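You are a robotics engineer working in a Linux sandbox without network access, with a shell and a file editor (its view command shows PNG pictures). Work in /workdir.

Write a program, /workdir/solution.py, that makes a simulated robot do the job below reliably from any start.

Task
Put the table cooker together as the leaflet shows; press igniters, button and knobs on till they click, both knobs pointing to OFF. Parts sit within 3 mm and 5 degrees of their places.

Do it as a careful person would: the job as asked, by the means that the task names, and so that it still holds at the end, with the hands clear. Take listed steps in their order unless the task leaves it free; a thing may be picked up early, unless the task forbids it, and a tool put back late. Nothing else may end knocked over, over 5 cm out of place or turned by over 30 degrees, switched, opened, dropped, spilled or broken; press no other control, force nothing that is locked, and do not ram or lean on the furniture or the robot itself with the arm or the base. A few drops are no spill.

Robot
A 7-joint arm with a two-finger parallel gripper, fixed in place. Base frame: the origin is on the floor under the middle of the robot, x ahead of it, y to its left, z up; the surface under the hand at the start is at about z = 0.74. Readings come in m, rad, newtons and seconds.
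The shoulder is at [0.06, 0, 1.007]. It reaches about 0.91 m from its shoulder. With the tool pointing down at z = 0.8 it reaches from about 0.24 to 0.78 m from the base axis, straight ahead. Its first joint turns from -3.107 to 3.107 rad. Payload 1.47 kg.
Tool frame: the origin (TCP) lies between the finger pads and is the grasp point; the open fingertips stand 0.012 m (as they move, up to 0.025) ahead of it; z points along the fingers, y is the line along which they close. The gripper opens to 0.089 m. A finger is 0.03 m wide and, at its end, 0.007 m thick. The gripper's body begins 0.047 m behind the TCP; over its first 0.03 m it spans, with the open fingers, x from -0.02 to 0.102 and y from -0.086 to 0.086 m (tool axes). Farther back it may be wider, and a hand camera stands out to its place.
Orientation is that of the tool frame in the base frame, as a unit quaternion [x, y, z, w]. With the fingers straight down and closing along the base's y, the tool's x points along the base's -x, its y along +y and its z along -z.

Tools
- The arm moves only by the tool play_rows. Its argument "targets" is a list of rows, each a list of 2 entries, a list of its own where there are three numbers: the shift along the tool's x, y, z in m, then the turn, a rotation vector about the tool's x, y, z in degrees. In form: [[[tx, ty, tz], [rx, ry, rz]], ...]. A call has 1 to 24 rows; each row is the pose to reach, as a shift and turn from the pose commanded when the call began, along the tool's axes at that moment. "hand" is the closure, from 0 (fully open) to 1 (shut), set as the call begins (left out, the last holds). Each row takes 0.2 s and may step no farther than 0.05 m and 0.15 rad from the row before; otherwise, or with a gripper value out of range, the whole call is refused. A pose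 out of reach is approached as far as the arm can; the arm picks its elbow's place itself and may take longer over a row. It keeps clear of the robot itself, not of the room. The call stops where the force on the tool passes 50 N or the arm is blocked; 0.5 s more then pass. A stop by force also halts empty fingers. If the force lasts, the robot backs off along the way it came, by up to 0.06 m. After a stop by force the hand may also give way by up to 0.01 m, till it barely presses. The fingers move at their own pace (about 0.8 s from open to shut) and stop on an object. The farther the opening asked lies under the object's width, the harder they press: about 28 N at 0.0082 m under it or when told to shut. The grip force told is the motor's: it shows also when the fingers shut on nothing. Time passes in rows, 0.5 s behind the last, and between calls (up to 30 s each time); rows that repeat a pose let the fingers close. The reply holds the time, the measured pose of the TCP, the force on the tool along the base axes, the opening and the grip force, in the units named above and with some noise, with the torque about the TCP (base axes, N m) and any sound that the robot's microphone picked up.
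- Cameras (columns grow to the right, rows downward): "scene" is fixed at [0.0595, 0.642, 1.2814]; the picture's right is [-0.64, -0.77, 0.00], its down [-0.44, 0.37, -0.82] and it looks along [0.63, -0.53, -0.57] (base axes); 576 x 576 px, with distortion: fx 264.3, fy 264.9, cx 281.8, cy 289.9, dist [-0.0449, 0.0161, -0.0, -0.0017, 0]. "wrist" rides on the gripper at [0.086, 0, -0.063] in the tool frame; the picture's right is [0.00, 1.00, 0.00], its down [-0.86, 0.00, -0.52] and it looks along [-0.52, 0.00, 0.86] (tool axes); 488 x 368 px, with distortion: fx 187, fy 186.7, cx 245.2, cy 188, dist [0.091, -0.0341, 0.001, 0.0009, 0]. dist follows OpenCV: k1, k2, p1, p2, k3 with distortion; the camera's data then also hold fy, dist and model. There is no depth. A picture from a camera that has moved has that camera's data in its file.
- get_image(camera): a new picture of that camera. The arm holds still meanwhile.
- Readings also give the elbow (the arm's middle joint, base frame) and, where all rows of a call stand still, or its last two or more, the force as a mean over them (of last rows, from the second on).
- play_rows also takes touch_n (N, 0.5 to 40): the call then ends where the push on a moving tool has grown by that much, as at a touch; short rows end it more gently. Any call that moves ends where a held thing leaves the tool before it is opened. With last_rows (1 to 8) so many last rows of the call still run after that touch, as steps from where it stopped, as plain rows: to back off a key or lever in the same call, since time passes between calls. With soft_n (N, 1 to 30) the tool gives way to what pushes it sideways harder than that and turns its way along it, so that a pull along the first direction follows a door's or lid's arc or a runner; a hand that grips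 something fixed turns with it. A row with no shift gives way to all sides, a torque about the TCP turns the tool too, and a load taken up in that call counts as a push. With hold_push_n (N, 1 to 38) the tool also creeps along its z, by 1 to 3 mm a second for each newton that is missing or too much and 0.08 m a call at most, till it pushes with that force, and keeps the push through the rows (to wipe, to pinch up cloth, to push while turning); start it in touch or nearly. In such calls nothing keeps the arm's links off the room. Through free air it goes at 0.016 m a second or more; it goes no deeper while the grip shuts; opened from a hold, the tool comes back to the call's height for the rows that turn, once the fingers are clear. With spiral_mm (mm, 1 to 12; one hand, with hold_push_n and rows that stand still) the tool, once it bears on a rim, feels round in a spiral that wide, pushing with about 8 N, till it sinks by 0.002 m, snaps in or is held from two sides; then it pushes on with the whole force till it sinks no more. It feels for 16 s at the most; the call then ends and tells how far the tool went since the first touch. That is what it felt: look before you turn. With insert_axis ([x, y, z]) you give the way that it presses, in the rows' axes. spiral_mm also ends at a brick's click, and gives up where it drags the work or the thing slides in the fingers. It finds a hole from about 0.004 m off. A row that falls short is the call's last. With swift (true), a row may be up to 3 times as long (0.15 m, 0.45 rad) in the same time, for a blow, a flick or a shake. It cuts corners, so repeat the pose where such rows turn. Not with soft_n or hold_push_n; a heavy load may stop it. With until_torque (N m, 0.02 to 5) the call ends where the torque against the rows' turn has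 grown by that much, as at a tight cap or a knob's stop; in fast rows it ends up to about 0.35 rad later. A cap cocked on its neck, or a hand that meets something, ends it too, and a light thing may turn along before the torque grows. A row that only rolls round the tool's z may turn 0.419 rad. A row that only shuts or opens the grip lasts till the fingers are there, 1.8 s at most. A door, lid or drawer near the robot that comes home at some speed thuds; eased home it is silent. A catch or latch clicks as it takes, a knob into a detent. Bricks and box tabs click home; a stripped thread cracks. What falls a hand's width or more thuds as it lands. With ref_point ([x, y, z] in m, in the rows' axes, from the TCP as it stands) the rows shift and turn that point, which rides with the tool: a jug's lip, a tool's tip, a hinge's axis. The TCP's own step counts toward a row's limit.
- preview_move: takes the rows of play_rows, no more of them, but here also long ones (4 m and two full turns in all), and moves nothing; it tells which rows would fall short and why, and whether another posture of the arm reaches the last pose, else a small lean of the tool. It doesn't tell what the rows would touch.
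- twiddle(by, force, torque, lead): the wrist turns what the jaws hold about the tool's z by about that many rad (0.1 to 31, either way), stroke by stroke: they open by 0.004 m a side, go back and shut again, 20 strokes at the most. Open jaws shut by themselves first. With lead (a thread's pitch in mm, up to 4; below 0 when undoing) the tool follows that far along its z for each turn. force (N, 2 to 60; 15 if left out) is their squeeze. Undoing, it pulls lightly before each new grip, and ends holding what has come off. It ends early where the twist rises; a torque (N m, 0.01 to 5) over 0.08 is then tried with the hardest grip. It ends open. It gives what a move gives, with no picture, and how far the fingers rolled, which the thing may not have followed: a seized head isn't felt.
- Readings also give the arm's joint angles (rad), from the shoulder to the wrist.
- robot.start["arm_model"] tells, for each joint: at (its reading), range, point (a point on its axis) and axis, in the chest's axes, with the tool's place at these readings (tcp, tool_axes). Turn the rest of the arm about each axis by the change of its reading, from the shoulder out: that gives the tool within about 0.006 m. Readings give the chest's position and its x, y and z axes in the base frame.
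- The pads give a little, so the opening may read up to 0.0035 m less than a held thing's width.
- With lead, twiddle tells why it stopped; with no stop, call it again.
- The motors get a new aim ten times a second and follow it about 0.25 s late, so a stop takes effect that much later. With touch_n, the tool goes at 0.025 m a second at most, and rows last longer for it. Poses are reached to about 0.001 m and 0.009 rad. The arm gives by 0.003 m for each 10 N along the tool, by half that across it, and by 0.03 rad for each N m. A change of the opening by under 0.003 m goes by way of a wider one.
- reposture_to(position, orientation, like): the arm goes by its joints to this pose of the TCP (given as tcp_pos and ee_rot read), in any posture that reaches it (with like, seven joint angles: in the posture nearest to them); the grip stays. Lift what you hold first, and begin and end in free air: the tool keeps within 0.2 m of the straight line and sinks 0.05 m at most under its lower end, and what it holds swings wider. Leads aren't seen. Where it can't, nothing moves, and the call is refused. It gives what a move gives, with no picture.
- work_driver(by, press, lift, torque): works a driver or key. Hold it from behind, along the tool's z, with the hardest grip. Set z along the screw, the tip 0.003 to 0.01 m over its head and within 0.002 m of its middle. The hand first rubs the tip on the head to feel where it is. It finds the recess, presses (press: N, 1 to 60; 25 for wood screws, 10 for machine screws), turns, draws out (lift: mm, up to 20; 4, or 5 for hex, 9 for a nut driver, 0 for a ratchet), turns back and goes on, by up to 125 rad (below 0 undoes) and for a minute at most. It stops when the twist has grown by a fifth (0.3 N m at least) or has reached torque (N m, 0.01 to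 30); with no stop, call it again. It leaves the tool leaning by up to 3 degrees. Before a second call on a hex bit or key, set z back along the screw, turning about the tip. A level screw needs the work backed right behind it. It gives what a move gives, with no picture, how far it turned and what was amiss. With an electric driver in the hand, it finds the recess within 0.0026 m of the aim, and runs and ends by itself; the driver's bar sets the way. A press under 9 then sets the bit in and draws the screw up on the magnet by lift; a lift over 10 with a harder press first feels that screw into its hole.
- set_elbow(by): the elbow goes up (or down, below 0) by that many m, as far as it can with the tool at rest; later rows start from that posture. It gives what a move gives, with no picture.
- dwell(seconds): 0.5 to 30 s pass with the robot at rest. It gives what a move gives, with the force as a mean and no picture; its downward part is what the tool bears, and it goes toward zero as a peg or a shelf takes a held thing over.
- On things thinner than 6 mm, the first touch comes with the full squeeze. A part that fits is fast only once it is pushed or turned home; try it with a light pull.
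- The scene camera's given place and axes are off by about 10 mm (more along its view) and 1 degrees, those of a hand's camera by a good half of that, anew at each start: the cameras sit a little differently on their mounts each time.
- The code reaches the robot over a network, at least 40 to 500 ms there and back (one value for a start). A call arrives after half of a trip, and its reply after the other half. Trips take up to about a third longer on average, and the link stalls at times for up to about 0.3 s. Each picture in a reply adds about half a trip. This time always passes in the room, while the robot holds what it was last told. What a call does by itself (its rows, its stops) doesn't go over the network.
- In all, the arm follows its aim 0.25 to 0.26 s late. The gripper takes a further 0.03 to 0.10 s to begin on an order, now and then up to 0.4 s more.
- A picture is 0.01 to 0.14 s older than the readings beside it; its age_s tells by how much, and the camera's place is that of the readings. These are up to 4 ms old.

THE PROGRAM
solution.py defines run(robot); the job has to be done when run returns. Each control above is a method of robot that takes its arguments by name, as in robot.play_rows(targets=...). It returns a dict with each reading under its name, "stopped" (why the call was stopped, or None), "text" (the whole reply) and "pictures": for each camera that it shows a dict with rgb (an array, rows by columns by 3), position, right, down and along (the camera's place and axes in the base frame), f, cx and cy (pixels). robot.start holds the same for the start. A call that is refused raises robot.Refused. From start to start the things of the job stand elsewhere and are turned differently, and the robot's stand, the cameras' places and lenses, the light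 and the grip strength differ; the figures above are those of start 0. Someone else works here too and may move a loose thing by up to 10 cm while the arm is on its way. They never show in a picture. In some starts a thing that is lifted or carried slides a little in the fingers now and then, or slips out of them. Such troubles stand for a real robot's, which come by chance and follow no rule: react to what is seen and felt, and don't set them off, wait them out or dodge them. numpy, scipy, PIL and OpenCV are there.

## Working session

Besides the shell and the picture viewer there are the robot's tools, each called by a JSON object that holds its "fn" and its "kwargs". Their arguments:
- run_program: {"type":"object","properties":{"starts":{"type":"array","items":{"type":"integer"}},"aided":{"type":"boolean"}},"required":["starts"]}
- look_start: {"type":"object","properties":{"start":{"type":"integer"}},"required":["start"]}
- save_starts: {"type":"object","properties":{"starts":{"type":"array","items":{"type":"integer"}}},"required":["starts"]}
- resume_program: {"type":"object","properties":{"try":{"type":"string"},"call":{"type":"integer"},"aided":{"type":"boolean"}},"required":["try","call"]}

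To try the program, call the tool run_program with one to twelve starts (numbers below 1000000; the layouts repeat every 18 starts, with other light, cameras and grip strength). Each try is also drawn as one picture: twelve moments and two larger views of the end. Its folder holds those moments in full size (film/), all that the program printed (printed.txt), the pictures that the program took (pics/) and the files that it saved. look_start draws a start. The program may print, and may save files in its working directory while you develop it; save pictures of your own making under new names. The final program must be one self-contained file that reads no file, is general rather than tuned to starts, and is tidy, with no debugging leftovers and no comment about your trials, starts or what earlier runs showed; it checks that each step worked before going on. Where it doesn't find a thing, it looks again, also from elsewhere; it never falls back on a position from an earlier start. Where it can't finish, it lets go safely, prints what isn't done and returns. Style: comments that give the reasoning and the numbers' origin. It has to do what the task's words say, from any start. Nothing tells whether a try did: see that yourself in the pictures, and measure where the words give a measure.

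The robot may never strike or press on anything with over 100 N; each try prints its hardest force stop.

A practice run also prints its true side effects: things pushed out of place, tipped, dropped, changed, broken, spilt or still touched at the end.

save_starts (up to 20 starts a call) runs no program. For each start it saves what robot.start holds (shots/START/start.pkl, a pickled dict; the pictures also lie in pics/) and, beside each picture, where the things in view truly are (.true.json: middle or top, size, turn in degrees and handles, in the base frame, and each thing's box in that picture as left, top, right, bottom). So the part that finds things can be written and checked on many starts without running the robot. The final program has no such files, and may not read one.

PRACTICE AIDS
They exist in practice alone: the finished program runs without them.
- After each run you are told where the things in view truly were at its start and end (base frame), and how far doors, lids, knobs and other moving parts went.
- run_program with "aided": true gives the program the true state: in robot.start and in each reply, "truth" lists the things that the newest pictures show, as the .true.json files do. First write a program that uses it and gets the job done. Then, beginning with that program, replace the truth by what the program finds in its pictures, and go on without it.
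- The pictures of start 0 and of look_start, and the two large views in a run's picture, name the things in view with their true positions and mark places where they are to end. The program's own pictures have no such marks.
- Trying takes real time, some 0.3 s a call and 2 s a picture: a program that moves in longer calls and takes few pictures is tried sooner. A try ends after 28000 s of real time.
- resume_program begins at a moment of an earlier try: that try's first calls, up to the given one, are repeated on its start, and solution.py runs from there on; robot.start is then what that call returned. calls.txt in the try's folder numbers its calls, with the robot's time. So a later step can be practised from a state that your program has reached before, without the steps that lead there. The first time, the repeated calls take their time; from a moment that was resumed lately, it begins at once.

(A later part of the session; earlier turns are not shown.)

```bash
cd /workdir/dev; cat src/a_geom* src/d_arm*
```

```text
"""Assembles the two-burner table cooker in the order of its leaflet.

The hand camera is first calibrated on the cooker's top plate.  Every part is
then found by matching the edges of a solid model of it to the pictures, gripped
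in a way that is checked against a model of the table, measured again in the
hand, fitted by touch and looked at in its place.

Lengths are in metres and angles in radians, except in the models, which are
written in millimetres.  The models' sizes were measured in calibrated close-ups.
"""
import itertools
from contextlib import suppress
from functools import cached_property, lru_cache

import cv2
import numpy as np
from scipy import ndimage
from scipy.optimize import least_squares
from scipy.spatial.transform import Rotation

MM = 1e-3
DEG = np.pi / 180
UP = np.array([0.0, 0.0, 1.0])


class Trouble(Exception):
    """A step didn't work; the text says what was seen or felt."""


# ----------------------------------------------------------------- geometry

def norm(v):
    return np.sqrt(np.einsum("...i,...i", v, v))


def unit(v):
    return v / (norm(v)[..., None] + 1e-12)


def wrap(angle, period=2 * np.pi):
    return (angle + period / 2) % period - period / 2


def turn(vector):
    return Rotation.from_rotvec(vector).as_matrix()


def turn_vector(R):
    return Rotation.from_matrix(R).as_rotvec()


def spin(angle):
    c, s = np.cos(angle), np.sin(angle)
    return np.array([[c, -s, 0], [s, c, 0], [0, 0, 1]])


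def level(angle):
    """The level unit vector(s) with this heading."""
    return np.stack([np.cos(angle), np.sin(angle), np.zeros_like(angle, float)], -1)


def heading(v):
    return np.arctan2(v[1], v[0])


def angle_between(a, b):
    return np.arctan2(norm(np.cross(a, b)), a @ b)


def align(a, b):
    """The shortest turn from direction a to direction b."""
    return turn(unit(np.cross(a, b)) * angle_between(a, b))


class Pose:
    def __init__(self, p=(0, 0, 0), R=np.eye(3)):
        self.p, self.R = np.array(p, float), R

    def __matmul__(self, other):
        return Pose(self(other.p), self.R @ other.R)

    def __call__(self, points):
        return points @ self.R.T + self.p

    def local(self, points):
        return (points - self.p) @ self.R

    def inverse(self):
        return Pose(-self.p @ self.R, self.R.T)

    def shifted(self, by):
        return Pose(self.p + by, self.R)

    def raised(self, by):
        return self.shifted(by * UP)

    def varied(self, x):
        """Shifted by x[:3] and turned about its own origin by x[3:6], in the parent's axes."""
        return Pose(self.p + x[:3], turn(x[3:6]) @ self.R)

    @property
    def axis(self):
        return self.R[:, 2]

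    @property
    def tilt(self):
        return angle_between(self.axis, UP)

    @property
    def lying(self):
        return self.tilt > 55 * DEG


# ------------------------------------------------------------------- solids

SKIN = 0.2 * MM  # rays may graze a solid this deeply, or its own edges would count as hidden


def slab(start, step, low, high):
    """The stretch of t over which start + t * step lies between low and high."""
    step = np.where(np.abs(step) < 1e-9, 1e-9, step)
    a, b = (low - start) / step, (high - start) / step
    return np.minimum(a, b), np.maximum(a, b)


def box_distance(excess):
    """Signed distance to a box, from how far a point lies beyond its faces along each axis."""
    return norm(np.maximum(excess, 0)) + np.minimum(excess.max(-1), 0)


class Tube:
    """An upright tube from radius r0 to r1 (a cylinder if r0 is 0)."""

    def __init__(self, r0, r1, z0, z1, at=(0, 0)):
        self.r0, self.r1, self.z0, self.z1 = (v * MM for v in (r0 or -r1, r1, z0, z1))
        self.at, self.top = np.array(at) * MM, self.z1

    def distance(self, X):
        r, z = norm(X[..., :2] - self.at), X[..., 2]
        return box_distance(np.stack([np.maximum(self.r0 - r, r - self.r1),
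                                      np.maximum(self.z0 - z, z - self.z1)], -1))

    def hides(self, X, eye):
        ray = eye - X
        t0, t1 = slab(X[:, 2], ray[:, 2], self.z0 + SKIN, self.z1 - SKIN)
        t0, t1 = np.maximum(t0, 0), np.minimum(t1, 1)
        start, step = X[:, :2] - self.at, ray[:, :2]
        closest = np.clip(-(start * step).sum(1) / ((step * step).sum(1) + 1e-12), t0, t1)
        r0, r1, least = (norm(start + step * t[:, None]) for t in (t0, t1, closest))
        return (t0 < t1) & (least < self.r1 - SKIN) & (np.maximum(r0, r1) > self.r0 + SKIN)

    def surface(self, gap):
        radii = {r for r in (self.r0, self.r1) if r > 0}
        points = np.vstack([circle(r, z, gap)[0] for r in radii for z in spread(self.z0, self.z1, gap)])
        return points + [*self.at, 0]


class Box:
    def __init__(self, x0, x1, y0, y1, z0, z1, R=np.eye(3)):
        corners = np.array([[x0, y0, z0], [x1, y1, z1]]) * MM
        self.low, self.high, self.R, self.top = corners.min(0), corners.max(0), R, corners[:, 2].max()

    def distance(self, X):
        X = X @ self.R
        return box_distance(np.maximum(self.low - X, X - self.high))

    def hides(self, X, eye):
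        t0, t1 = slab(X @ self.R, (eye - X) @ self.R, self.low + SKIN, self.high - SKIN)
        return np.maximum(t0.max(1), 0) < np.minimum(t1.min(1), 1)

    def surface(self, gap):
        grid = np.stack(np.meshgrid(*(spread(a, b, gap) for a, b in zip(self.low, self.high))), -1).reshape(-1, 3)
        return grid[((grid == self.low) | (grid == self.high)).any(1)] @ self.R.T


def spread(a, b, gap):
    return np.linspace(a, b, int(np.ceil(abs(b - a) / gap)) + 1)


def circle(r, z, gap):
    """Points on a level circle, and their tangents."""
    count = max(12, int(2 * np.pi * r / gap))
    a = np.arange(count) * 2 * np.pi / count
    return r * level(a) + z * UP, level(a + np.pi / 2)


def stroke(a, b, gap):
    """Points on a straight edge, and their tangents."""
    count = max(1, round(norm(b - a) / gap))
    t = (np.arange(count)[:, None] + 0.5) / count
    return a + t * (b - a), np.tile(unit(b - a), (count, 1))


def outline(corners, R=np.eye(3)):
    corners = np.array(corners, float) @ R.T
    return list(zip(corners[:-1], corners[1:]))


def plate(profile, half, R=np.eye(3)):
    """The edges on both faces of an upright plate with this (x, z) profile."""
    return [edge for y in (-half, half) for edge in outline([(x, y, z) for x, z in profile], R)]


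class Shape:
    """A union of solids, with the circles (r, z[, x, y]) and lines that show as edges in a picture."""

    def __init__(self, solids, circles=(), lines=(), gap=2.5):
        self.solids, self.circles, self.gap = solids, circles, gap * MM
        pieces = [(np.zeros((0, 3)), np.zeros((0, 3)))]
        for r, z, *at in circles:
            points, tangents = circle(r * MM, z * MM, self.gap)
            pieces.append((points + np.array([*(at or (0, 0)), 0]) * MM, tangents))
        pieces += [stroke(a * MM, b * MM, self.gap) for a, b in lines]
        self.points, self.tangents = (np.vstack(column) for column in zip(*pieces))

    def distance(self, X):
        return np.min([solid.distance(X) for solid in self.solids], 0)

    def hides(self, X, eye):
        return np.any([solid.hides(X, eye) for solid in self.solids], 0)

    @cached_property
    def surface(self):
        return np.vstack([solid.surface(5 * MM) for solid in self.solids])

    @cached_property
    def radius(self):
        return norm(self.surface[:, :2]).max()

    @cached_property
    def height(self):
        return self.surface[:, 2].max()

    @cached_property
    def bounds(self):
        return self.surface.min(0), self.surface.max(0)

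    def edges(self, eye):
        """The edge points seen from the eye, the flanks of tall cylinders included, and their tangents."""
        pieces = [(self.points, self.tangents)]
        for tube in self.solids:
            if isinstance(tube, Tube) and tube.z1 - tube.z0 > 5 * MM and tube.r1 > 4 * MM and not tube.at.any():
                half = np.arccos(tube.r1 / max(norm(eye[:2]), tube.r1))
                for foot in tube.r1 * level(heading(eye) + np.array([-half, half])):
                    pieces.append(stroke(foot + tube.z0 * UP, foot + tube.z1 * UP, self.gap))
        points, tangents = (np.vstack(column) for column in zip(*pieces))
        # An edge that points at the eye shrinks to nothing in the picture.
        keep = ~self.hides(points, eye) & (norm(np.cross(tangents, unit(eye - points))) > 0.35)
        return points[keep], tangents[keep]


class Body:
    """A shape at a pose."""

    def __init__(self, shape, pose):
        self.shape, self.pose = shape, pose

    def clearance(self, X, enough=0.03):
        """The least distance to these points, as far as it is under enough."""
        X, (low, high) = self.pose.local(X), self.shape.bounds
        X = X[((X > low - enough) & (X < high + enough)).all(1)]
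        return min(self.shape.distance(X).min(), enough) if len(X) else enough

    def heights(self, X):
        """The height of the body's top over each of these points, or 0 beside it; its tilt is left out."""
        X, z = self.pose.local(X * [1, 1, 0] + self.pose.p * UP), np.zeros(len(X))
        near = norm(X[:, :2]) < self.shape.radius + MM
        for solid in self.shape.solids if near.any() else ():
            under = solid.distance(X[near] * [1, 1, 0] + solid.top * UP) < 1e-6
            z[near] = np.maximum(z[near], under * (self.pose.p[2] + solid.top))
        return z

    def hides(self, X, eye):
        X, eye = self.pose.local(X), self.pose.local(eye)
        t0, t1 = slab(X, eye - X, *self.shape.bounds)
        hidden = np.maximum(t0.max(1), 0) < np.minimum(t1.min(1), 1)
        if hidden.any():
            hidden[hidden] = self.shape.hides(X[hidden], eye)
        return hidden


# ---------------------------------------------------------------------- arm

OPEN = 0.089
ROW_SHIFT, ROW_TURN = 0.04, 0.12  # a little under the limits of a row
ROLL_LIMIT = 2.95                 # of the last joint, 0.1 under its range
STIFF = 0.09                      # an agility under this lies within 0.035 m of a singular posture


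class Lost(Trouble):
    """The held part has left the fingers."""


class NoWay(Trouble):
    """The arm can't get to a pose; nothing was touched."""


class Bump(Trouble):
    """The arm has met something on a way that was thought to be clear."""


class Hopeless(Trouble):
    """Another go would not help."""


def hand_down(yaw, lean=(0, 0, 0)):
    """The tool pointing down with the camera on the side yaw, then leaned by a level turn vector."""
    return turn(lean) @ spin(yaw) @ np.diag([1.0, -1, -1])


def yaw_and_lean(R):
    lean = align(-UP, R[:, 2])
    return heading((lean.T @ R)[:, 0]), turn_vector(lean)


class Arm:
    """Moves the tool through poses in the base frame, and knows what the arm can reach."""

    def __init__(self, robot):
        self.robot, self.mount, self.clicked = robot, Mount(robot.start), False
        self.take(robot.start)
        model = robot.start["arm_model"]
        points, back = np.array(model["point"]), -np.array(model["tool_axes"][2])
        self.shoulder = np.array(robot.start["chest position"]) + points[0]
        wrist = points[5] - model["tcp"]
        self.hand_length, self.wrist_offset = wrist @ back, norm(np.cross(wrist, back))
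        bones = points[3] - points[1], points[5] - points[3]
        self.bones = [norm(bone) for bone in bones]
        self.kinks = [angle_between(bone, np.array(model["axis"][joint])) for bone, joint in zip(bones, (2, 4))]
        self.blocks = []  # where the wrist was when something held the arm up

    def take(self, reply):
        self.reply, self.pose, self.width = reply, reported_tool(reply), reply["width"]
        self.clicked |= "snap" in str(reply.get("heard"))

    def order(self, control, **arguments):
        try:
            self.take(control(**arguments))
        except self.robot.Refused as refusal:
            raise NoWay(f"the robot refused a move ({refusal})") from None

    def raise_elbow(self):
        """The elbow drifts sideways over time, where it costs reach and comes nearer to the leaflet."""
        aside = (self.reply["elbow"] - self.shoulder) @ level(self.bearing(self.wrist(self.pose)[0]) + np.pi / 2)
        if abs(aside) > 0.07 and abs(self.roll(self.pose)) < 2.7:
            with suppress(NoWay):
                self.order(self.robot.set_elbow, by=0.3)

    def bearing(self, p):
        return heading(p - self.shoulder)

    def wrist(self, pose):
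        """The point on the tool's axis where the wrist's crank sits, and the wrist joint at its other end."""
        crank = pose.p - self.hand_length * pose.axis
        return crank, crank + self.wrist_offset * unit(np.cross(pose.axis, np.cross(self.shoulder - crank, pose.axis)))

    def elbow(self, pose):
        """The elbow's place, and the axis that it bends about, if the arm lies in one plane with the tool."""
        line, (upper, fore) = self.wrist(pose)[1] - self.shoulder, self.bones
        axis = unit(np.cross(line, pose.axis))
        rise = np.arccos(np.clip((upper ** 2 + line @ line - fore ** 2) / (2 * upper * norm(line)), -1, 1))
        return self.shoulder + upper * turn(-rise * axis) @ unit(line), axis

    def spare_stretch(self, pose):
        return sum(self.bones) - norm(self.wrist(pose)[1] - self.shoulder)

    def spare_reach(self, pose):
        """How much farther the arm could stretch or fold.  Folded, it keeps the tool's axis 0.18 m from the
        shoulder (given: 0.24 m from the base's axis), and the camera must stay clear of its first link."""
        near = min(norm((pose(point) - self.shoulder)[:2]) - room for point, room in
                   ((np.zeros(3), 0.175), (-self.hand_length * UP, 0.18), (np.array([0.1, 0, -0.07]), 0.12)))
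        return min(self.spare_stretch(pose), near)

    def agility(self, pose):
        """The least singular value of the arm's Jacobian, with 0.3 m counting as one radian; 0.4 is usual.
        Near 0 a tiny move makes the joints swing round, and the tool strays by centimetres meanwhile."""
        (crank, joint), (elbow, axis) = self.wrist(pose), self.elbow(pose)
        upper = turn(-self.kinks[0] * axis) @ unit(elbow - self.shoulder)
        fore = turn(self.kinks[1] * axis) @ unit(joint - elbow)
        axes = np.array([UP, unit(np.cross(UP, upper)), upper, axis, fore, axis, pose.axis])
        points = np.array([self.shoulder] * 3 + [elbow, joint, joint, crank])
        return np.linalg.svd(np.hstack([np.cross(axes, pose.p - points) / 0.3, axes]), compute_uv=False)[-1]

    def roll(self, pose):
        """The last joint's angle at this pose, with the elbow up."""
        crank, joint = self.wrist(pose)
        return -heading((crank - joint) @ pose.R)

    def links(self, pose):
        """Points along the wrist and the forearm; these are up to 0.055 m thick around them."""
        crank, joint = self.wrist(pose)
        corners = [pose.p - 0.16 * pose.axis, crank - 0.03 * pose.axis, joint, self.elbow(pose)[0]]
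        return np.vstack([np.linspace(a, b, 5) for a, b in zip(corners[:-1], corners[1:])])

    def between(self, start, goal, roll, step=ROW_SHIFT):
        """Rows on the line from start to goal, turning the way round that keeps the last joint (at roll to
        begin with) within its range."""
        (yaw, lean), (goal_yaw, goal_lean) = yaw_and_lean(start.R), yaw_and_lean(goal.R)
        turned = wrap(goal_yaw - yaw)
        expected = wrap(self.bearing(goal.p) - self.bearing(start.p)) + roll - self.roll(goal)
        if abs(turned) > 0.3 or abs(self.roll(goal)) < 2.7:
            turned = expected + wrap(turned - expected)
        count = max(1, int(np.ceil(max(norm(goal.p - start.p) / step,
                                       (abs(turned) + norm(goal_lean - lean)) / ROW_TURN))))
        # The lean goes round with the yaw, so that a level part in a leaning hand stays level.
        goal_lean = spin(-turned) @ goal_lean
        return [Pose(start.p + t * (goal.p - start.p),
                     spin(t * turned) @ hand_down(yaw, lean + t * (goal_lean - lean)))
                for t in np.arange(1, count + 1) / count]

    def rows_to(self, goal, step=ROW_SHIFT):
        return self.between(self.pose, goal, self.reply["joint angles"][6], step)

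    def play(self, poses, **options):
        """One call.  Rows count from the commanded pose, which lies within a millimetre of the measured one."""
        rows = [[self.pose.local(pose.p).tolist(), (turn_vector(self.pose.R.T @ pose.R) / DEG).tolist()]
                for pose in poses]
        self.order(self.robot.play_rows, targets=rows, **options)
        stopped = self.reply["stopped"] or ""
        if "left the tool" in stopped:
            raise Lost("it slipped out of the fingers")
        return stopped

    def follow(self, poses, **options):
        """Plays a path through free air.  If something is in the way after all, the tool goes back three rows."""
        path = [self.pose, *poses]
        for first in range(0, len(poses), 24):
            piece = poses[first:first + 24]
            if stopped := self.play(piece, **options):
                if "blocked" in stopped:
                    self.blocks.append(self.wrist(self.pose)[0])
                reached = np.argmin([apart(pose, self.pose) for pose in path])
                self.play(self.rows_to(path[max(reached - 3, 0)])[:24])
                raise Bump(f"the arm was stopped on its way ({stopped.split(';')[0]})")
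            if apart(piece[-1], self.pose) > 0.012:
                raise NoWay("the arm fell short of its aim")

    def shift(self, by, step=ROW_SHIFT, **options):
        """A straight move without any turn: the wrist joints stick and jump when asked for tiny turns."""
        count = int(np.clip(np.ceil(norm(by) / step), 1, 24))
        return self.play([self.pose.shifted(by * (k + 1) / count) for k in range(count)], **options)

    def settle(self, p, tolerance=0.4 * MM):
        for _ in range(4):
            if norm(p - self.pose.p) < tolerance:
                break
            self.shift(p - self.pose.p)

    def set_hand(self, width):
        return self.play([self.pose], hand=closure(width))

    def look(self):
        return View(self.robot.get_image(camera="wrist")["pictures"]["wrist"], self.mount, self.reply)

    def look_scene(self):
        return View(self.robot.get_image(camera="scene")["pictures"]["scene"])


def apart(a, b):
    """The way from one pose of the tool to another, as a point up at the wrist may go it."""
    return norm(a.p - b.p) + 0.2 * norm(turn_vector(a.R @ b.R.T))


def closure(width):
    return float(np.clip(1 - width / OPEN, 0, 1))
```

```bash
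cd /workdir/dev; cat src/e_table*
```

```text
# ------------------------------------------------------------------ the table

@lru_cache(maxsize=None)
def hand_points(millimetres):
    """Points on the hand at this opening: close together on the fingers, farther apart behind them."""
    shape = gripper_shape(millimetres * MM)
    return np.vstack([solid.surface((5 if solid.high[2] > -0.01 else 12) * MM) for solid in shape.solids])


class Part(Body):
    """A part where it was last seen, with the views that show it there and how well they do."""

    def __init__(self, kind, pose, views=(), score=0.0):
        super().__init__(kind.shape, pose)
        self.kind, self.views, self.score, self.seat, self.inspected = kind, list(views), score, None, False

    @property
    def middle(self):
        return self.pose(self.shape.height / 2 * UP)

    def overlaps(self, other):
        """Two sightings that run well into each other can't both be true."""
        if other.shape.radius < self.shape.radius:
            return other.overlaps(self)
        if self.shape.radius > 0.04:
            return other.clearance(self.pose(self.kind.face)) < 0 or norm(other.pose.p - self.pose.p) < 0.08
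        spine = self.pose(np.outer([0.1, 0.5, 0.9], self.shape.height * UP))
        return other.clearance(spine) < 0.7 * self.shape.radius or norm(other.pose.p - self.pose.p) < 0.015


class Table:
    """What is known to stand on the table."""

    def __init__(self):
        self.z, self.cooker, self.leaflet, self.boards, self.parts = TABLE_Z, None, None, [], []
        self.grey = None   # the bare table's colour in this light
        self.frame = None  # the cooker's pose when it was first seen

    @property
    def fixtures(self):
        return [body for body in (self.cooker, self.leaflet) if body]

    def screens(self, *skip):
        """What may hide a part."""
        return [body for body in self.fixtures + self.parts if body not in skip]

    def clearance(self, points, skip=()):
        """The least distance from the points to anything here, as far as it is under 0.03."""
        room = min(points[:, 2].min() - self.z, self.leaflet.clearance(points) if self.leaflet else 0.03)
        low = points[points[:, 2] < self.z + 0.125]  # all else stays under the top of a fitted pan support
        if len(low):
            middle, size = (low.min(0) + low.max(0)) / 2, norm(np.ptp(low, axis=0)) / 2 + 0.03
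            for body in [self.cooker, *self.boards, *self.parts]:
                if body not in skip and norm(body.pose.p - middle) < size + body.shape.radius + 0.02:
                    room = min(room, body.clearance(low, max(room, MM)))
        return room

    def rim_room(self, points):
        """How far the points keep within the table's sides and back, where walls may stand.  The table is
        1.33 m wide and reaches 0.6 m behind the cooker, which stands in the middle of its width."""
        x, y, _ = self.frame.local(points).T
        return min(0.6 - x.max(), 0.665 - np.abs(y).max())

    def resting(self, points, foot):
        """Origins and axes of things with this foot that stand under the points: flat on the table or on
        a board, or tilted with one side on a board's edge."""
        z, axes = np.full(len(points), self.z), np.tile(UP, (len(points), 1))
        for board in self.boards:
            local = board.pose.local(points) * [1, 1, 0]
            outward = (local - np.clip(local, *board.shape.bounds)) @ board.pose.R.T
            gap = norm(outward)
            tilt = np.arctan2(BOARD_HEIGHT, gap + foot) * ((gap > 0) & (gap < foot))
            z += np.where(gap == 0, BOARD_HEIGHT, foot * np.sin(tilt))
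            axes += unit(outward) * np.tan(tilt)[:, None]
        return np.column_stack([points[:, :2], z]), unit(axes)

    def heights(self, points, bodies):
        """The height of what lies under each point: the table, a board or one of these bodies."""
        return np.max([np.full(len(points), self.z)]
                      + [body.heights(points) for body in self.boards + bodies if body is not self.leaflet], 0)

    def likeness(self, shades, colour, light=LIGHT):
        """How well these shades agree with a colour, from 0 to 1, in the light of this range that suits best."""
        off = shades - self.grey - colour[0]
        off[..., 0] -= np.clip(off[..., 0], *light)
        return np.exp(-0.5 * ((off / colour[1]) ** 2).sum(-1))

    def light(self, shades):
        """The range of the light in which these shades of the table or a board were seen."""
        off = shades[:, None] - self.grey - GROUNDS
        ground = off[norm(off[..., 1:]) < 0.12, 0]
        return np.clip(np.percentile(ground, (35, 65)), *LIGHT) if len(ground) > 4 else LIGHT


class Mover:
    """Takes the hand, and what it holds, from place to place without touching anything."""

    def __init__(self, arm, table):
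        self.arm, self.table = arm, table
        self.held, self.grip = None, None  # the part in the hand, and how it is held

    def room(self, pose, width, skip=()):
        """The least gap between the arm at this pose and the things on and around the table."""
        table, hand, links = self.table, pose(hand_points(round(width / MM))), self.arm.links(pose)
        return min([table.clearance(hand, skip), table.rim_room(hand), table.rim_room(links) - 0.08]
                   + [body.clearance(links, 0.1) - 0.06 for body in table.fixtures]
                   + [norm(self.arm.wrist(pose)[0] - block) - 0.04 for block in self.arm.blocks])

    def free_room(self, pose):
        room = self.room(pose, self.arm.width, [self.held])
        if self.held:
            room = min(room, self.table.clearance((pose @ self.grip.part)(self.held.shape.surface), [self.held]))
        return room

    def reaches(self, pose, spare=0.012):
        arm = self.arm
        return arm.spare_reach(pose) > spare and abs(arm.roll(pose)) < ROLL_LIMIT and arm.agility(pose) > STIFF

    def lifted(self, pose, z):
        """The pose at a height of at least z, drawn in as far as the arm's reach then asks."""
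        if pose.p[2] >= z:
            return pose
        pose = pose.raised(z - pose.p[2])
        return pose.shifted(1.2 * min(self.arm.spare_stretch(pose) - 5 * MM, 0) * level(self.arm.bearing(pose.p)))

    def ways(self, goal):
        """Paths to the goal, the lowest first: straight, over the top, or by way of the cooker's middle.
        Those that would run the last joint against its end are left out."""
        arm, start = self.arm, self.arm.pose
        heights = min(start.p[2], goal.p[2]) + np.array([0, 0.03, 0.06, 0.09, 0.13, 0.18, 0.25])
        for z, detour in itertools.product(heights, (False, True)):
            corners = [self.lifted(start, z), self.lifted(goal, z)]
            path, rolls = [start], [arm.reply["joint angles"][6]]
            if detour:
                middle = np.array([*self.table.cooker.pose.p[:2], max(z, self.table.z + 0.15)])
                direct = arm.between(*corners, rolls[0])
                corners.insert(1, Pose(middle, direct[len(direct) // 2].R))
            for corner in [*corners, goal]:
                if norm(corner.p - path[-1].p) > MM or corner is goal:
                    # The arm lags by a quarter of a second: a repeated row keeps it from cutting the corner.
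                    rows = arm.between(path[-1], corner, rolls[-1]) + [corner] * (corner is not goal)
                    path, rolls = path + rows, np.unwrap([*rolls, *map(arm.roll, rows)])
            if np.abs(rolls).max() < max(ROLL_LIMIT, *np.abs(rolls[:2])) + 0.08:
                yield path[1:]

    def route(self, goal):
        """The first of the ways that is clear; near its ends it may be as tight as these are."""
        arm = self.arm
        ends = [(pose, self.free_room(pose)) for pose in (arm.pose, goal)]
        least = min(0, arm.spare_reach(arm.pose) - 2 * MM)

        def clear(pose):
            near_end = min(room - MM + 0.3 * norm(pose.p - end.p) for end, room in ends)
            return self.free_room(pose) > min(0.015 if arm.agility(pose) > STIFF else 0.029, near_end)

        for path in self.ways(goal):
            if all(arm.spare_reach(pose) > least for pose in path) and all(map(clear, path)):
                return path
        raise NoWay("there is no clear way for the arm")

    def travel(self, goal, **options):
        self.arm.raise_elbow()
        self.arm.follow(self.route(goal), **options)

    def viewpoints(self, target, distance, slant, side):
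        """Poses from which the hand camera sees the target past the fingers, the best first.  The line of
        sight should slant so much from the vertical, with the camera turned by side from straight outward."""
        camera, bearing, options = self.arm.mount.camera.p, self.arm.bearing(target), []
        for swing, lean, inward in itertools.product(np.array([0, 30, -30, 60, -60, 90, -90, 120, -120]) * DEG,
                                                     np.array([0, 15, 30, 45, 58]) * DEG,
                                                     np.array([5, 18, 31]) * DEG):
            # The picture spans from 13 degrees outside the tool's axis to the fingertips, 45 degrees inside.
            R = hand_down(bearing + swing, -lean * level(bearing + swing + np.pi / 2))
            pose = Pose(target - R @ (distance * np.array([-np.sin(inward), 0, np.cos(inward)]) + camera), R)
            cost = abs(abs(lean - inward) - slant) + 0.2 * lean + 0.3 * abs(inward - 25 * DEG)
            options.append((cost + (0.4 if side else 0.15) * abs(swing - side), pose))
        for _, pose in sorted(options, key=lambda option: option[0]):
            if self.reaches(pose) and self.free_room(pose) > 0.02 and self.in_sight(target, pose):
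                yield pose

    def in_sight(self, target, pose):
        return not any(body.hides(target[None], pose(self.arm.mount.camera.p))[0] for body in self.table.fixtures)

    def look_at(self, target, distance, slant=0.0, side=0.0):
        """A picture of the target from about this distance, or None if the arm can't take one."""
        for farther in (0, 0.05, 0.1):
            for pose in itertools.islice(self.viewpoints(target, distance + farther, slant, side), 3):
                with suppress(NoWay):
                    self.travel(pose)
                    return self.arm.look()
        return None

    def close_ups(self, target, distance):
        """Pictures of the target from both sides, which tell its height, and from above."""
        ways = np.array([(30, 60), (10, 0), (30, -60)]) * DEG
        return [view for view in (self.look_at(target, distance, *way) for way in ways) if view]
```

```bash
cd /workdir/dev; cat src/i_job*
```

```text
# -------------------------------------------------------------------- the job

# Turn, forward lean and sideways lean (degrees) of the hand for the calibration's views.
CALIBRATION_VIEWS = (150, 0, 0), (90, 25, 0), (30, 0, 20), (-30, 30, 0), (-90, 0, -20), (-150, 0, 0)
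# What the survey looks at (mm, cooker's frame); each view covers about 0.2 m all round.
SURVEY_SPOTS = (230, 350), (40, 330), (-130, 380), (-160, 190), (-160, 0), (-160, -190), (-130, -380), (40, -330), (230, -350)
ATTEMPTS = 10


class Job:
    def __init__(self, robot):
        self.robot, self.arm, self.table = robot, Arm(robot), Table()
        self.mover = Mover(self.arm, self.table)
        self.planner = Planner(self.mover)
        self.seats, self.hold_width = leaflet_steps(), None

    # ---- looking

    def find_cooker(self):
        """Finds the cooker and the leaflet, and calibrates the hand camera."""
        arm, table, start = self.arm, self.table, self.robot.start
        first = [View(start["pictures"]["scene"]), View(start["pictures"]["wrist"], arm.mount, start)]
        rough, score = spot_cooker(first, table.z + COOKER_HEIGHT)
        for bearing in np.array([0, 50, -50]) * DEG:
            if score < 0.3:
                high = Pose(0.42 * level(bearing) + (table.z + 0.42) * UP, hand_down(bearing, -0.5 * level(bearing + np.pi / 2)))
                arm.follow(arm.rows_to(arm.pose.raised(high.p[2] - arm.pose.p[2])))
                arm.follow(arm.rows_to(high))
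                first += [arm.look(), arm.look_scene()]
                rough, score = spot_cooker(first, table.z + COOKER_HEIGHT)
        if score < 0.3:
            raise Trouble("no cooker is to be seen")
        table.cooker, table.frame = Body(COOKER, rough), rough
        side, views = -np.sign(arm.reply["joint angles"][6]) or 1, []
        for swing, pitch, sway in np.array(CALIBRATION_VIEWS) * DEG:
            yaw = arm.bearing(rough.p) + side * swing
            R = hand_down(yaw, sway * level(yaw) - pitch * level(yaw + np.pi / 2))
            with suppress(NoWay):
                self.mover.travel(Pose(rough.p - R @ (np.array([-0.08, 0, 0.225]) + arm.mount.camera.p), R))
                views.append(arm.look())
        table.frame = table.cooker.pose = calibrate(arm.mount, views, rough)
        table.z = table.cooker.pose.p[2] - COOKER_HEIGHT
        first[1].update()
        leaflet = spot_leaflet(first + views, table.cooker.pose)
        if leaflet:
            table.leaflet = Body(LEAFLET, leaflet)
            fit_leaflet(views, table)
        return views

    def survey(self, more_views=(), offset=(0, 0), missing=None):
        """Looks over the whole table and notes the boards and every loose part; a missing kind also if it has fallen."""
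        table, cooker = self.table, self.table.cooker.pose
        spots = [cooker(np.array([x + offset[0], y + offset[1] * np.sign(y), -50]) * MM) for x, y in SURVEY_SPOTS]
        if norm(spots[-1] - self.arm.pose.p) < norm(spots[0] - self.arm.pose.p):
            spots.reverse()
        views = [view for view in (self.mover.look_at(spot, 0.25) for spot in spots) if view]
        if table.grey is None:
            table.grey = table_grey(views, table)
        if table.leaflet:
            fit_leaflet([*views, *more_views], table)
        table.boards = list(find_boards(views, table))
        table.parts = [part for part in table.parts if part.seat]
        area = cooker(grid(0.31, 0.56, 2.5 * MM) + [0.06, 0, -0.045])
        table.parts += sightings(self.wanted(), [*views, *more_views], table, area, table.screens())
        if missing:
            fallen = sightings([missing], views, table, area, table.screens(), 8, fallen=True)
            table.parts += [part for part in fallen if not any(other.kind is missing and part.overlaps(other)
                                                               for other in table.parts)][:3]

    def wanted(self):
        return [kind for kind in KINDS if any(seat.kind is kind and not seat.part for seat in self.seats)]

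    def search_around(self, point, span):
        """Takes a new look at the loose parts around a point, where something is not as it was."""
        table = self.table
        point = np.array([*point[:2], table.z + 0.015])
        views = self.mover.close_ups(point, 0.24)
        if views:
            table.parts = [part for part in table.parts if part.seat or np.abs(part.pose.p - point)[:2].max() > span - 0.01]
            table.parts += sightings(self.wanted(), views, table, point + grid(span, span, 2.5 * MM), table.screens(), 1)

    def search_fallen(self, kind, point, span):
        """Looks around a point for a part that may lie in any way.  Notes it and returns it, or None."""
        table = self.table
        point = np.array([*point[:2], table.heights(point[None], [table.cooker])[0] + 0.01])
        views = self.mover.close_ups(point, 0.13 + span + kind.shape.radius / 2)
        area = point + grid(span, span, 1.5 * MM if span < 0.03 else 2.5 * MM)
        found = sightings([kind], views, table, area, table.screens(), 8, fallen=True) if views else []
        found = [part for part in found if not any(other.kind is kind and norm(other.middle - part.middle) < 8 * MM
                                                   for other in table.parts)]
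        log("fallen", [(np.round(p.middle, 3).tolist(), round(p.pose.tilt / DEG), round(heading(p.pose.axis) / DEG), round(p.score, 2)) for p in found[:3]])
        if found and found[0].score > 0.33:
            found[0].inspected = span < 0.03
            table.parts.append(found[0])
            return found[0]
        return None

    def inspect(self, part):
        """Looks at a doubtful part closely; returns what is really there, or None."""
        self.table.parts.remove(part)
        return self.search_fallen(part.kind, part.middle, 0.018)

    def locate(self, seat):
        """A loose part for this seat.  If none is known, the table is surveyed again, from other places."""
        for offset in ((0, 0), (50, 40), (-30, -60), None):
            while loose := [part for part in self.table.parts if part.kind is seat.kind and not part.seat]:
                part = max(loose, key=lambda part: min(part.score, 0.5) - 0.1 * norm(part.pose.p - self.seat_pose(seat).p))
                if part.inspected or part.score > 0.45 and part.kind is not IGNITER:
                    return part
                self.inspect(part)
            if offset:
                print(f"No loose {seat.kind.name} is known; looking over the table again.")
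                self.survey(offset=offset, missing=seat.kind)
        raise Hopeless(f"no loose {seat.kind.name} is to be found")

    def still_there(self, part, view):
        """False if the view shows the part's place well, and no such part on it."""
        match, seen = edge_scores(part.shape, part.pose, view, grid(3 * MM, 3 * MM, MM).reshape(-1, 3), self.table.screens(part))
        near = norm(part.pose.p - view.camera.p) < (0.2 if part.kind is IGNITER else 0.27)
        return not (near and seen.mean() > 0.6 and (match / (seen + 0.05)).max() < 0.14)

    def seat_pose(self, seat):
        return self.table.cooker.pose @ seat.pose

    def follow_cooker(self, view):
        """Notes where the cooker now stands; it is loose, and may have been pushed.  Returns how it has moved."""
        table, before = self.table, self.table.cooker.pose
        screens = [part for part in table.parts if part.seat or part is self.mover.held]
        pose, shares = fit_pose(COOKER, before, [view], np.array(FLAT) / 8, (3, 2, 1.5), screens)
        log("cooker", np.round(before.local(pose.p) / MM, 1), np.round(shares, 2))
        if shares[0, 0] < 0.4:
            self.arm.shift(0.12 * UP)
            views = [self.arm.look()]
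            rough = spot_cooker([*views, self.arm.look_scene()], before.p[2])[0]
            fits = [fit_pose(COOKER, best_match(COOKER, start, views, grid(0.024, 0.024, 1.5 * MM), turns_about(UP, 6, 1.5))[0],
                             views, FLAT, (3, 2, 1.5)) for start in (before, rough)]
            pose, shares = max(fits, key=lambda fit: fit[1][0, 0])
            if shares[0, 0] < 0.4:
                raise Trouble("the cooker is not to be made out")
        if norm(pose.p - before.p) < 1.3 * MM and angle_between(pose.R[:, 0], before.R[:, 0]) < 0.6 * DEG:
            return Pose()
        table.cooker.pose, moved = pose, pose @ before.inverse()
        for part in table.parts:
            if part.seat:
                part.pose = moved @ part.pose
        return moved

    # ---- handling

    def hover(self, part, grip):
        """Goes over the part with the fingers ready and measures its pose from there.  Returns whether
        the grip still suits: a knob, for one, may turn out to point the other way."""
        tool, table = part.pose @ grip.tool, self.table
        self.mover.travel(tool.shifted(HOVER * rising(tool)), hand=closure(grip.opening(APPROACH_GAP)))
        view, screens = self.arm.look(), table.screens(part)
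        gone = [other for other in table.parts if not other.seat and not self.still_there(other, view)]
        table.parts = [other for other in table.parts if other not in gone]
        for other in gone:
            if other.score > 0.45 or other is part:
                self.search_around(other.pose.p, 0.125)
                raise Trouble(f"the {other.kind.name} was no longer where it had been seen")
        if seen_edges(part.shape, part.pose, view, screens)[2] < 0.4:
            return True
        start = best_match(part.shape, part.pose, [view], grid(4 * MM, 4 * MM, 0.8 * MM), screens=screens)[0]
        seen = fit_part(part.kind, part.pose, [view] + part.views[:2], table, screens)
        if norm(start.p - part.pose.p) > 2.5 * MM:
            seen = max(seen, fit_part(part.kind, start, [view], table, screens), key=lambda fit: fit.score)
        log("hover", np.round((seen.pose.p - part.pose.p) / MM, 1), round(seen.pose.tilt / DEG), round(part.score, 2), round(seen.score, 2), len(seen.views))
        if seen.score < PLAUSIBLE:
            if not self.inspect(part):
                self.search_around(part.pose.p, 0.125)
            raise Trouble("from close by it didn't look as before")
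        before, part.pose, part.views = part.pose, seen.pose, seen.views
        return norm(seen.pose.p - before.p) < 3 * MM and norm(turn_vector(seen.pose.R @ before.R.T)) < 8 * DEG

    def pick(self, part, grip):
        arm, tool = self.arm, part.pose @ grip.tool
        way = rising(tool)
        arm.follow(arm.rows_to(tool.shifted(0.03 * way), 0.015))
        arm.settle(tool.p + 0.03 * way, MM)
        touched = arm.shift(tool.p - arm.pose.p, 4 * MM, touch_n=6)
        if not touched:
            arm.settle(tool.p, 0.7 * MM)
        if norm(tool.p - arm.pose.p) > 2.5 * MM:
            log("short by", np.round((tool.p - arm.pose.p) / MM, 1), touched)
            arm.shift(HOVER * way)
            if touched:
                self.search_around(part.pose.p, 0.125)
            raise Trouble("the fingers met something on their way down" if touched else "the arm fell short of it")
        arm.set_hand(0)
        log("grip", round(arm.width / MM, 1), round(grip.width / MM, 1), np.round(tool.local(arm.pose.p) / MM, 1), arm.reply["ft_force"])
        if abs(arm.width + MM - grip.width) > 3.5 * MM:
            found, part.inspected, part.score = arm.width, False, 0.4
            arm.set_hand(max(grip.opening(APPROACH_GAP), found + 0.006))
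            arm.shift(HOVER * way)
            self.search_around(part.pose.p, 0.125)
            raise Trouble(f"the fingers closed to {found / MM:.0f} mm instead of {grip.width / MM:.0f} mm")
        # The pads centre the part between them; along them it stays where it stood.
        off = arm.pose.local(part.pose(grip.spot)) - grip.part(grip.spot)
        self.mover.held, self.mover.grip = part, grip.slid(np.array([off[0], 0, off[2], 0, 0, 0]))
        self.hold_width = arm.width
        arm.shift(0.015 * way, 5 * MM)
        arm.shift((HOVER - 0.015) * UP, 0.02)

    def measure_grip(self, view):
        """Measures how the part sits in the fingers: it can slide along the pads and turn about their
        line.  Returns whether it has done so."""
        part, grip, tool = self.mover.held, self.mover.grip, view.tool
        if abs(self.arm.width - self.hold_width) > 4 * MM:
            raise Lost("the fingers have closed on less than they held")
        slides = grid(8 * MM, 6 * MM, MM).reshape(-1, 3)[:, [0, 2, 1]] + 2 * MM * UP
        starts = []
        for pivot in spread(-20 * DEG, 20 * DEG, 4 * DEG):
            match, seen = edge_scores(part.shape, tool @ grip.slid(np.array([0, 0, 0, 0, pivot, 0])).part, view,
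                                      slides @ tool.R.T, count=160)
            scores = match / np.maximum(seen, 0.4) - 8 * norm(slides) - 0.2 * abs(pivot)
            starts.append((scores.max(), np.array([*slides[scores.argmax()], 0, pivot, 0])))
        fits = []
        # One view tells depth poorly: a pose far from the expected one has to fit clearly better to be believed.
        for start, handicap in ((np.zeros(6), 0), (max(starts, key=lambda start: start[0])[1], 0.17)):
            x, shares = fit_edges(part.shape, [view], lambda x, view: (tool @ grip.slid(start + x).part, view.camera),
                                  [0.002, 0.0005, 0.001, 0.02, 0.05, 0.02], (3, 2, 1.5, 1))
            fits.append((shares[0, 0] - handicap, start + x))
        merit, x = max(fits, key=lambda fit: fit[0])
        moved = norm(grip.slid(x).part(part.shape.surface) - grip.part(part.shape.surface)).mean()
        log("in hand", np.round([f[0] for f in fits], 2), np.round(x[:3] / MM, 1), np.round(x[3:] / DEG, 1), round(moved / MM, 1))
        if merit < 0.2:
            raise Trouble("it is not to be made out in the fingers")
        # A small part in the fingers' shadow is measured to 1.5 mm; where it stood, it was to 0.3 mm.
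        if moved > 1.8 * MM or part.shape.radius > 0.04:
            self.mover.grip = grip.slid(x)
        part.pose = tool @ self.mover.grip.part
        if part.kind is KNOB and mark_contrast(part.pose, [view]) < -0.2:
            raise Trouble("its mark is at the other end")
        return moved > 2.5 * MM

    def carry(self, plan, lift):
        """Takes the held part over its goal, till it has come there without sliding; returns the view."""
        mover = self.mover
        for _ in range(4):
            mover.travel((plan.goal @ mover.grip.tool).raised(lift))
            view = self.arm.look()
            if not self.measure_grip(view):
                return view
            tool = plan.goal @ mover.grip.tool
            if mover.room(tool.raised(plan.drop + 2 * MM), self.arm.width, [mover.held]) < 0 or not mover.reaches(tool, 0):
                break
        raise Trouble("it has slid in the fingers")

    def lower(self, tool, height):
        """Lowers the tool till it touches, at most to this height over the pose; returns its height over it."""
        self.arm.shift((tool.p[2] + height - self.arm.pose.p[2]) * UP, 1.5 * MM, touch_n=3)
        return self.arm.pose.p[2] - tool.p[2]

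    def insert(self, seat, plan):
        """One try at setting the held part into its seat; returns whether it is in."""
        arm = self.arm
        plan.goal = self.follow_cooker(self.carry(plan, seat.entry + 0.022)) @ plan.goal
        tool, depth = plan.goal @ self.mover.grip.tool, plan.drop or -2 * MM
        if norm((tool.p - arm.pose.p)[:2]) > 0.01:
            return False
        over = tool.raised(seat.entry + 5 * MM)
        arm.follow(arm.rows_to(over, 0.01))
        arm.settle(over.p)
        log("over", np.round((arm.pose.p - over.p) / MM, 1), np.round(turn_vector(arm.pose.R @ tool.R.T) / DEG, 1))
        arm.clicked = False
        height = self.lower(tool, depth)
        log("touch", round(height / MM, 1), "drop", round(plan.drop / MM, 1), arm.clicked)
        # A part that stops this high rests on the rim of its hole, or of its pin.
        rim = max(seat.entry - (4 if seat.clicks else 2.5) * MM, plan.drop + 1.8 * MM)
        if not arm.clicked and rim < height < seat.entry + 4 * MM:
            arm.play([arm.pose] * 4, hold_push_n=12, spiral_mm=4, insert_axis=(-UP @ arm.pose.R).tolist())
            height = arm.pose.p[2] - tool.p[2]
            log("spiral", np.round((arm.pose.p - tool.p) / MM, 1), arm.clicked, arm.reply["stopped"][:60] if arm.reply["stopped"] else None)
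        if seat.clicks:
            home = arm.clicked or height < seat.entry - 2 * MM and self.press_home(tool)
        else:
            if plan.drop + 1.5 * MM < height < seat.entry - 2 * MM:
                height = self.lower(tool, depth)
            home = height < seat.entry - 1.5 * MM
        if home:
            self.ease_off()
        else:
            arm.shift(0.02 * UP, 2 * MM, touch_n=8)
        return home

    def press_home(self, tool):
        """Presses the held part down till it clicks.  Without a click it may be beside its pin, so it gets a
        light pull; if it holds, it may still be jammed askew, so it is gripped afresh and pressed once more."""
        arm = self.arm
        for afresh in (False, True):
            if afresh:
                arm.set_hand(self.mover.grip.opening(1.5 * MM))
                self.lower(tool, 1.5 * MM)
                arm.set_hand(0)
            arm.shift((tool.p[2] - 6 * MM - arm.pose.p[2]) * UP, MM, touch_n=20)
            log("push", np.round((arm.pose.p - tool.p) / MM, 1), arm.clicked, arm.reply["ft_force"])
            if arm.clicked:
                return True
            self.ease_off()
            pulled = arm.shift(6 * MM * UP, MM, touch_n=5)
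            log("pull", np.round((arm.pose.p - tool.p) / MM, 1), pulled)
            if not pulled:
                return False
        return arm.pose.p[2] - tool.p[2] < 4 * MM

    def ease_off(self):
        """Takes back what the arm has given (3 mm for 10 N), or it would spring down as the fingers open."""
        for _ in range(3):
            push = self.arm.reply["ft_force"][2]
            if push > 4:
                self.arm.shift((push - 2) * 0.3 * MM * UP)

    def release(self):
        part, grip, arm = self.mover.held, self.mover.grip, self.arm
        part.pose, part.views, part.inspected, part.score = arm.pose @ grip.part, [], False, 0.4
        arm.set_hand(grip.opening(RELEASE_GAP))
        self.mover.held = None
        arm.shift(0.015 * UP, 5 * MM)
        arm.shift((HOVER - 0.015) * UP, 0.02)

    def set_down(self, plan):
        """Puts the held part on a free place."""
        tool = plan.goal @ self.mover.grip.tool
        self.mover.travel(tool.raised(0.025))
        log("set down", round(self.lower(tool, plan.drop - 3 * MM) / MM, 1), plan.drop)
        self.release()

    def in_place(self, seat, views):
        """Whether the views show the part in its seat.  Seen at a slant, a part that sits too high seems shifted."""
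        kind, goal, screens = seat.kind, seat.part.pose, self.table.screens(seat.part)
        start = best_match(kind.shape, goal, views, grid(8 * MM, 8 * MM, MM), screens=screens)[0]
        sway = min(0.05, 2 * MM / kind.foot) if kind is not IGNITER else 0.01
        fits = [fit_pose(kind.shape, pose, views, [0.002, 0.002, 0.0002, sway, sway, 0.1 if kind.period else 1e-5],
                         (2, 1.5, 1), screens) for pose in (goal, start)]
        pose, shares = fits[0] if fits[0][1][:, 0].mean() > fits[1][1][:, 0].mean() - 0.1 else fits[1]
        off, turned = norm(pose.p - goal.p), norm(turn_vector(pose.R @ goal.R.T))
        log("seated", np.round(goal.local(pose.p) / MM, 1), np.round(turn_vector(pose.R @ goal.R.T) / DEG, 1), np.round([f[1][:, 0].mean() for f in fits], 2), round(mark_contrast(pose, views), 2) if kind is KNOB else "")
        return (shares[:, 0].mean() > 0.25 and off < 3 * MM and turned < 4.5 * DEG
                and (kind is not KNOB or mark_contrast(pose, views) > 0))

    def check(self, seat, views):
        """Whether a fitted part sits; in doubt it is looked at from more sides.  If not, it counts as loose again."""
        part = seat.part
        if self.in_place(seat, views) or self.in_place(seat, self.mover.close_ups(part.middle, 0.16) or views):
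            return True
        if seat.clicks:
            raise Hopeless(f"the {seat.name} has clicked on, but doesn't look right")
        seat.part = part.seat = None
        self.inspect(part)
        return False

    def review(self, near=None):
        """Looks again at the loose parts of both burners, or of one that is near a point, as far as they
        lie open to view.  Returns whether any has been knocked out of its seat."""
        knocked = False
        for side in SIDES:
            well = self.table.cooker.pose(np.array([WELL_X, side * WELL_Y, 10]) * MM)
            seats = [seat for seat in self.seats if seat.part and not seat.clicks and seat.pose.p[1] * side > 0]
            if not seats or near is not None and norm((near - well)[:2]) > 0.13:
                continue
            views = self.mover.close_ups(well, 0.2)
            if views:
                self.follow_cooker(views[len(views) // 2])
            for seat in seats:
                screens = self.table.screens(seat.part)
                shown = [view for view in views if seen_edges(seat.kind.shape, seat.part.pose, view, screens)[2] > 0.45]
                log("review", seat.name, len(shown))
                if shown and not self.check(seat, shown):
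                    print(f"The {seat.name} is no longer in its place.")
                    knocked = True
        return knocked

    def fit(self, seat):
        """One go at a seat: either the part goes in, or it is brought to where it can be gripped for that."""
        part, tried = self.locate(seat), seat.tried
        for _ in range(3):
            plan, direct = self.planner.plan_move(part, seat, tried)
            tool = part.pose @ plan.grip.tool
            log(seat.name, "direct" if direct else "halt", "R", round(norm(part.pose.p[:2]), 2), "tilt", round(part.pose.tilt / DEG), "lean", round(angle_between(tool.axis, -UP) / DEG), round(angle_between((plan.goal @ plan.grip.tool).axis, -UP) / DEG), "roll", round(self.arm.roll(tool), 1), round(self.arm.roll(plan.goal @ plan.grip.tool), 1), np.round(plan.goal.p, 3))
            tried.append(tool)
            if self.hover(part, plan.grip):
                break
            tried.pop()
        else:
            raise Trouble("each look showed it differently")
        self.pick(part, plan.grip)
        if not direct:
            self.carry(plan, 0.04)
            self.set_down(plan)
            tried.clear()
        elif any(self.insert(seat, plan) for _ in range(3)):
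            self.release()
            seat.part, part.seat, part.pose = part, seat, plan.goal
            if not self.check(seat, [self.arm.look()]):
                raise Trouble("it doesn't sit in its place")
        else:
            raise Trouble("it didn't go into its place")

    def free_hand(self, lost):
        """Looks for a part that has slipped out, or puts away what is still held."""
        part, mover = self.mover.held, self.mover
        if part and not lost:
            plan = self.planner.plan_put_away(part, mover.grip)
            if not plan:
                raise Hopeless(f"there is no free place for the {part.kind.name}")
            with suppress(Lost):
                return self.set_down(plan)
        if part:
            # The loss is told a moment late, so the part lies somewhat back along the way.
            point = (self.arm.pose @ mover.grip.part).p
            back = (part.pose.p - point) * [1, 1, 0]
            log("lost at", np.round(point, 3), self.arm.width)
            mover.held = None
            self.table.parts.remove(part)
            self.arm.shift(0.03 * UP, hand=0)
            self.search_fallen(part.kind, point + unit(back) * min(norm(back), 0.06), 0.1)

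    def recover(self, trouble):
        """After a step that went wrong: frees the hand, and looks at what the mishap may have moved."""
        where, touched = self.arm.pose.p, self.mover.held or isinstance(trouble, Bump)
        self.free_hand(isinstance(trouble, Lost))
        if isinstance(trouble, Bump):
            self.search_around(where, 0.125)
        if touched:
            self.review(where)

    @property
    def open_seats(self):
        return [seat for seat in self.seats if not seat.part]

    def assemble(self):
        """Fills the seats in their order, till a last look finds every part in its place."""
        trouble = None
        while self.open_seats or self.review():
            seat = self.open_seats[0]
            seat.attempts += 1
            if seat.attempts > ATTEMPTS:
                raise Hopeless(f"{ATTEMPTS} attempts at the {seat.name} have failed")
            try:
                if trouble:
                    self.recover(trouble)
                trouble = None
                self.fit(self.open_seats[0])
            except Hopeless:
                raise
            except Trouble as error:
                print(f"{seat.name}: {error}")
                trouble = error

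    def withdraw(self):
        """Leaves the hand empty and well above everything."""
        with suppress(Trouble):
            if self.mover.held:
                self.arm.shift(-0.25 * UP, 0.01, touch_n=3)
                self.release()
        with suppress(Trouble):
            self.arm.shift(max(self.table.z + 0.25 - self.arm.pose.p[2], 0) * UP, 0.02)


def log(*words):
    print("  ", *words)


def run(robot):
    job = Job(robot)
    try:
        job.survey(job.find_cooker())
        job.assemble()
    except (Trouble, robot.Refused) as trouble:
        print(f"Stopping: {trouble}")
    job.withdraw()
    names = ", ".join(seat.name for seat in job.open_seats)
    print(f"Not done: {names}." if names else "The cooker is assembled.")
```

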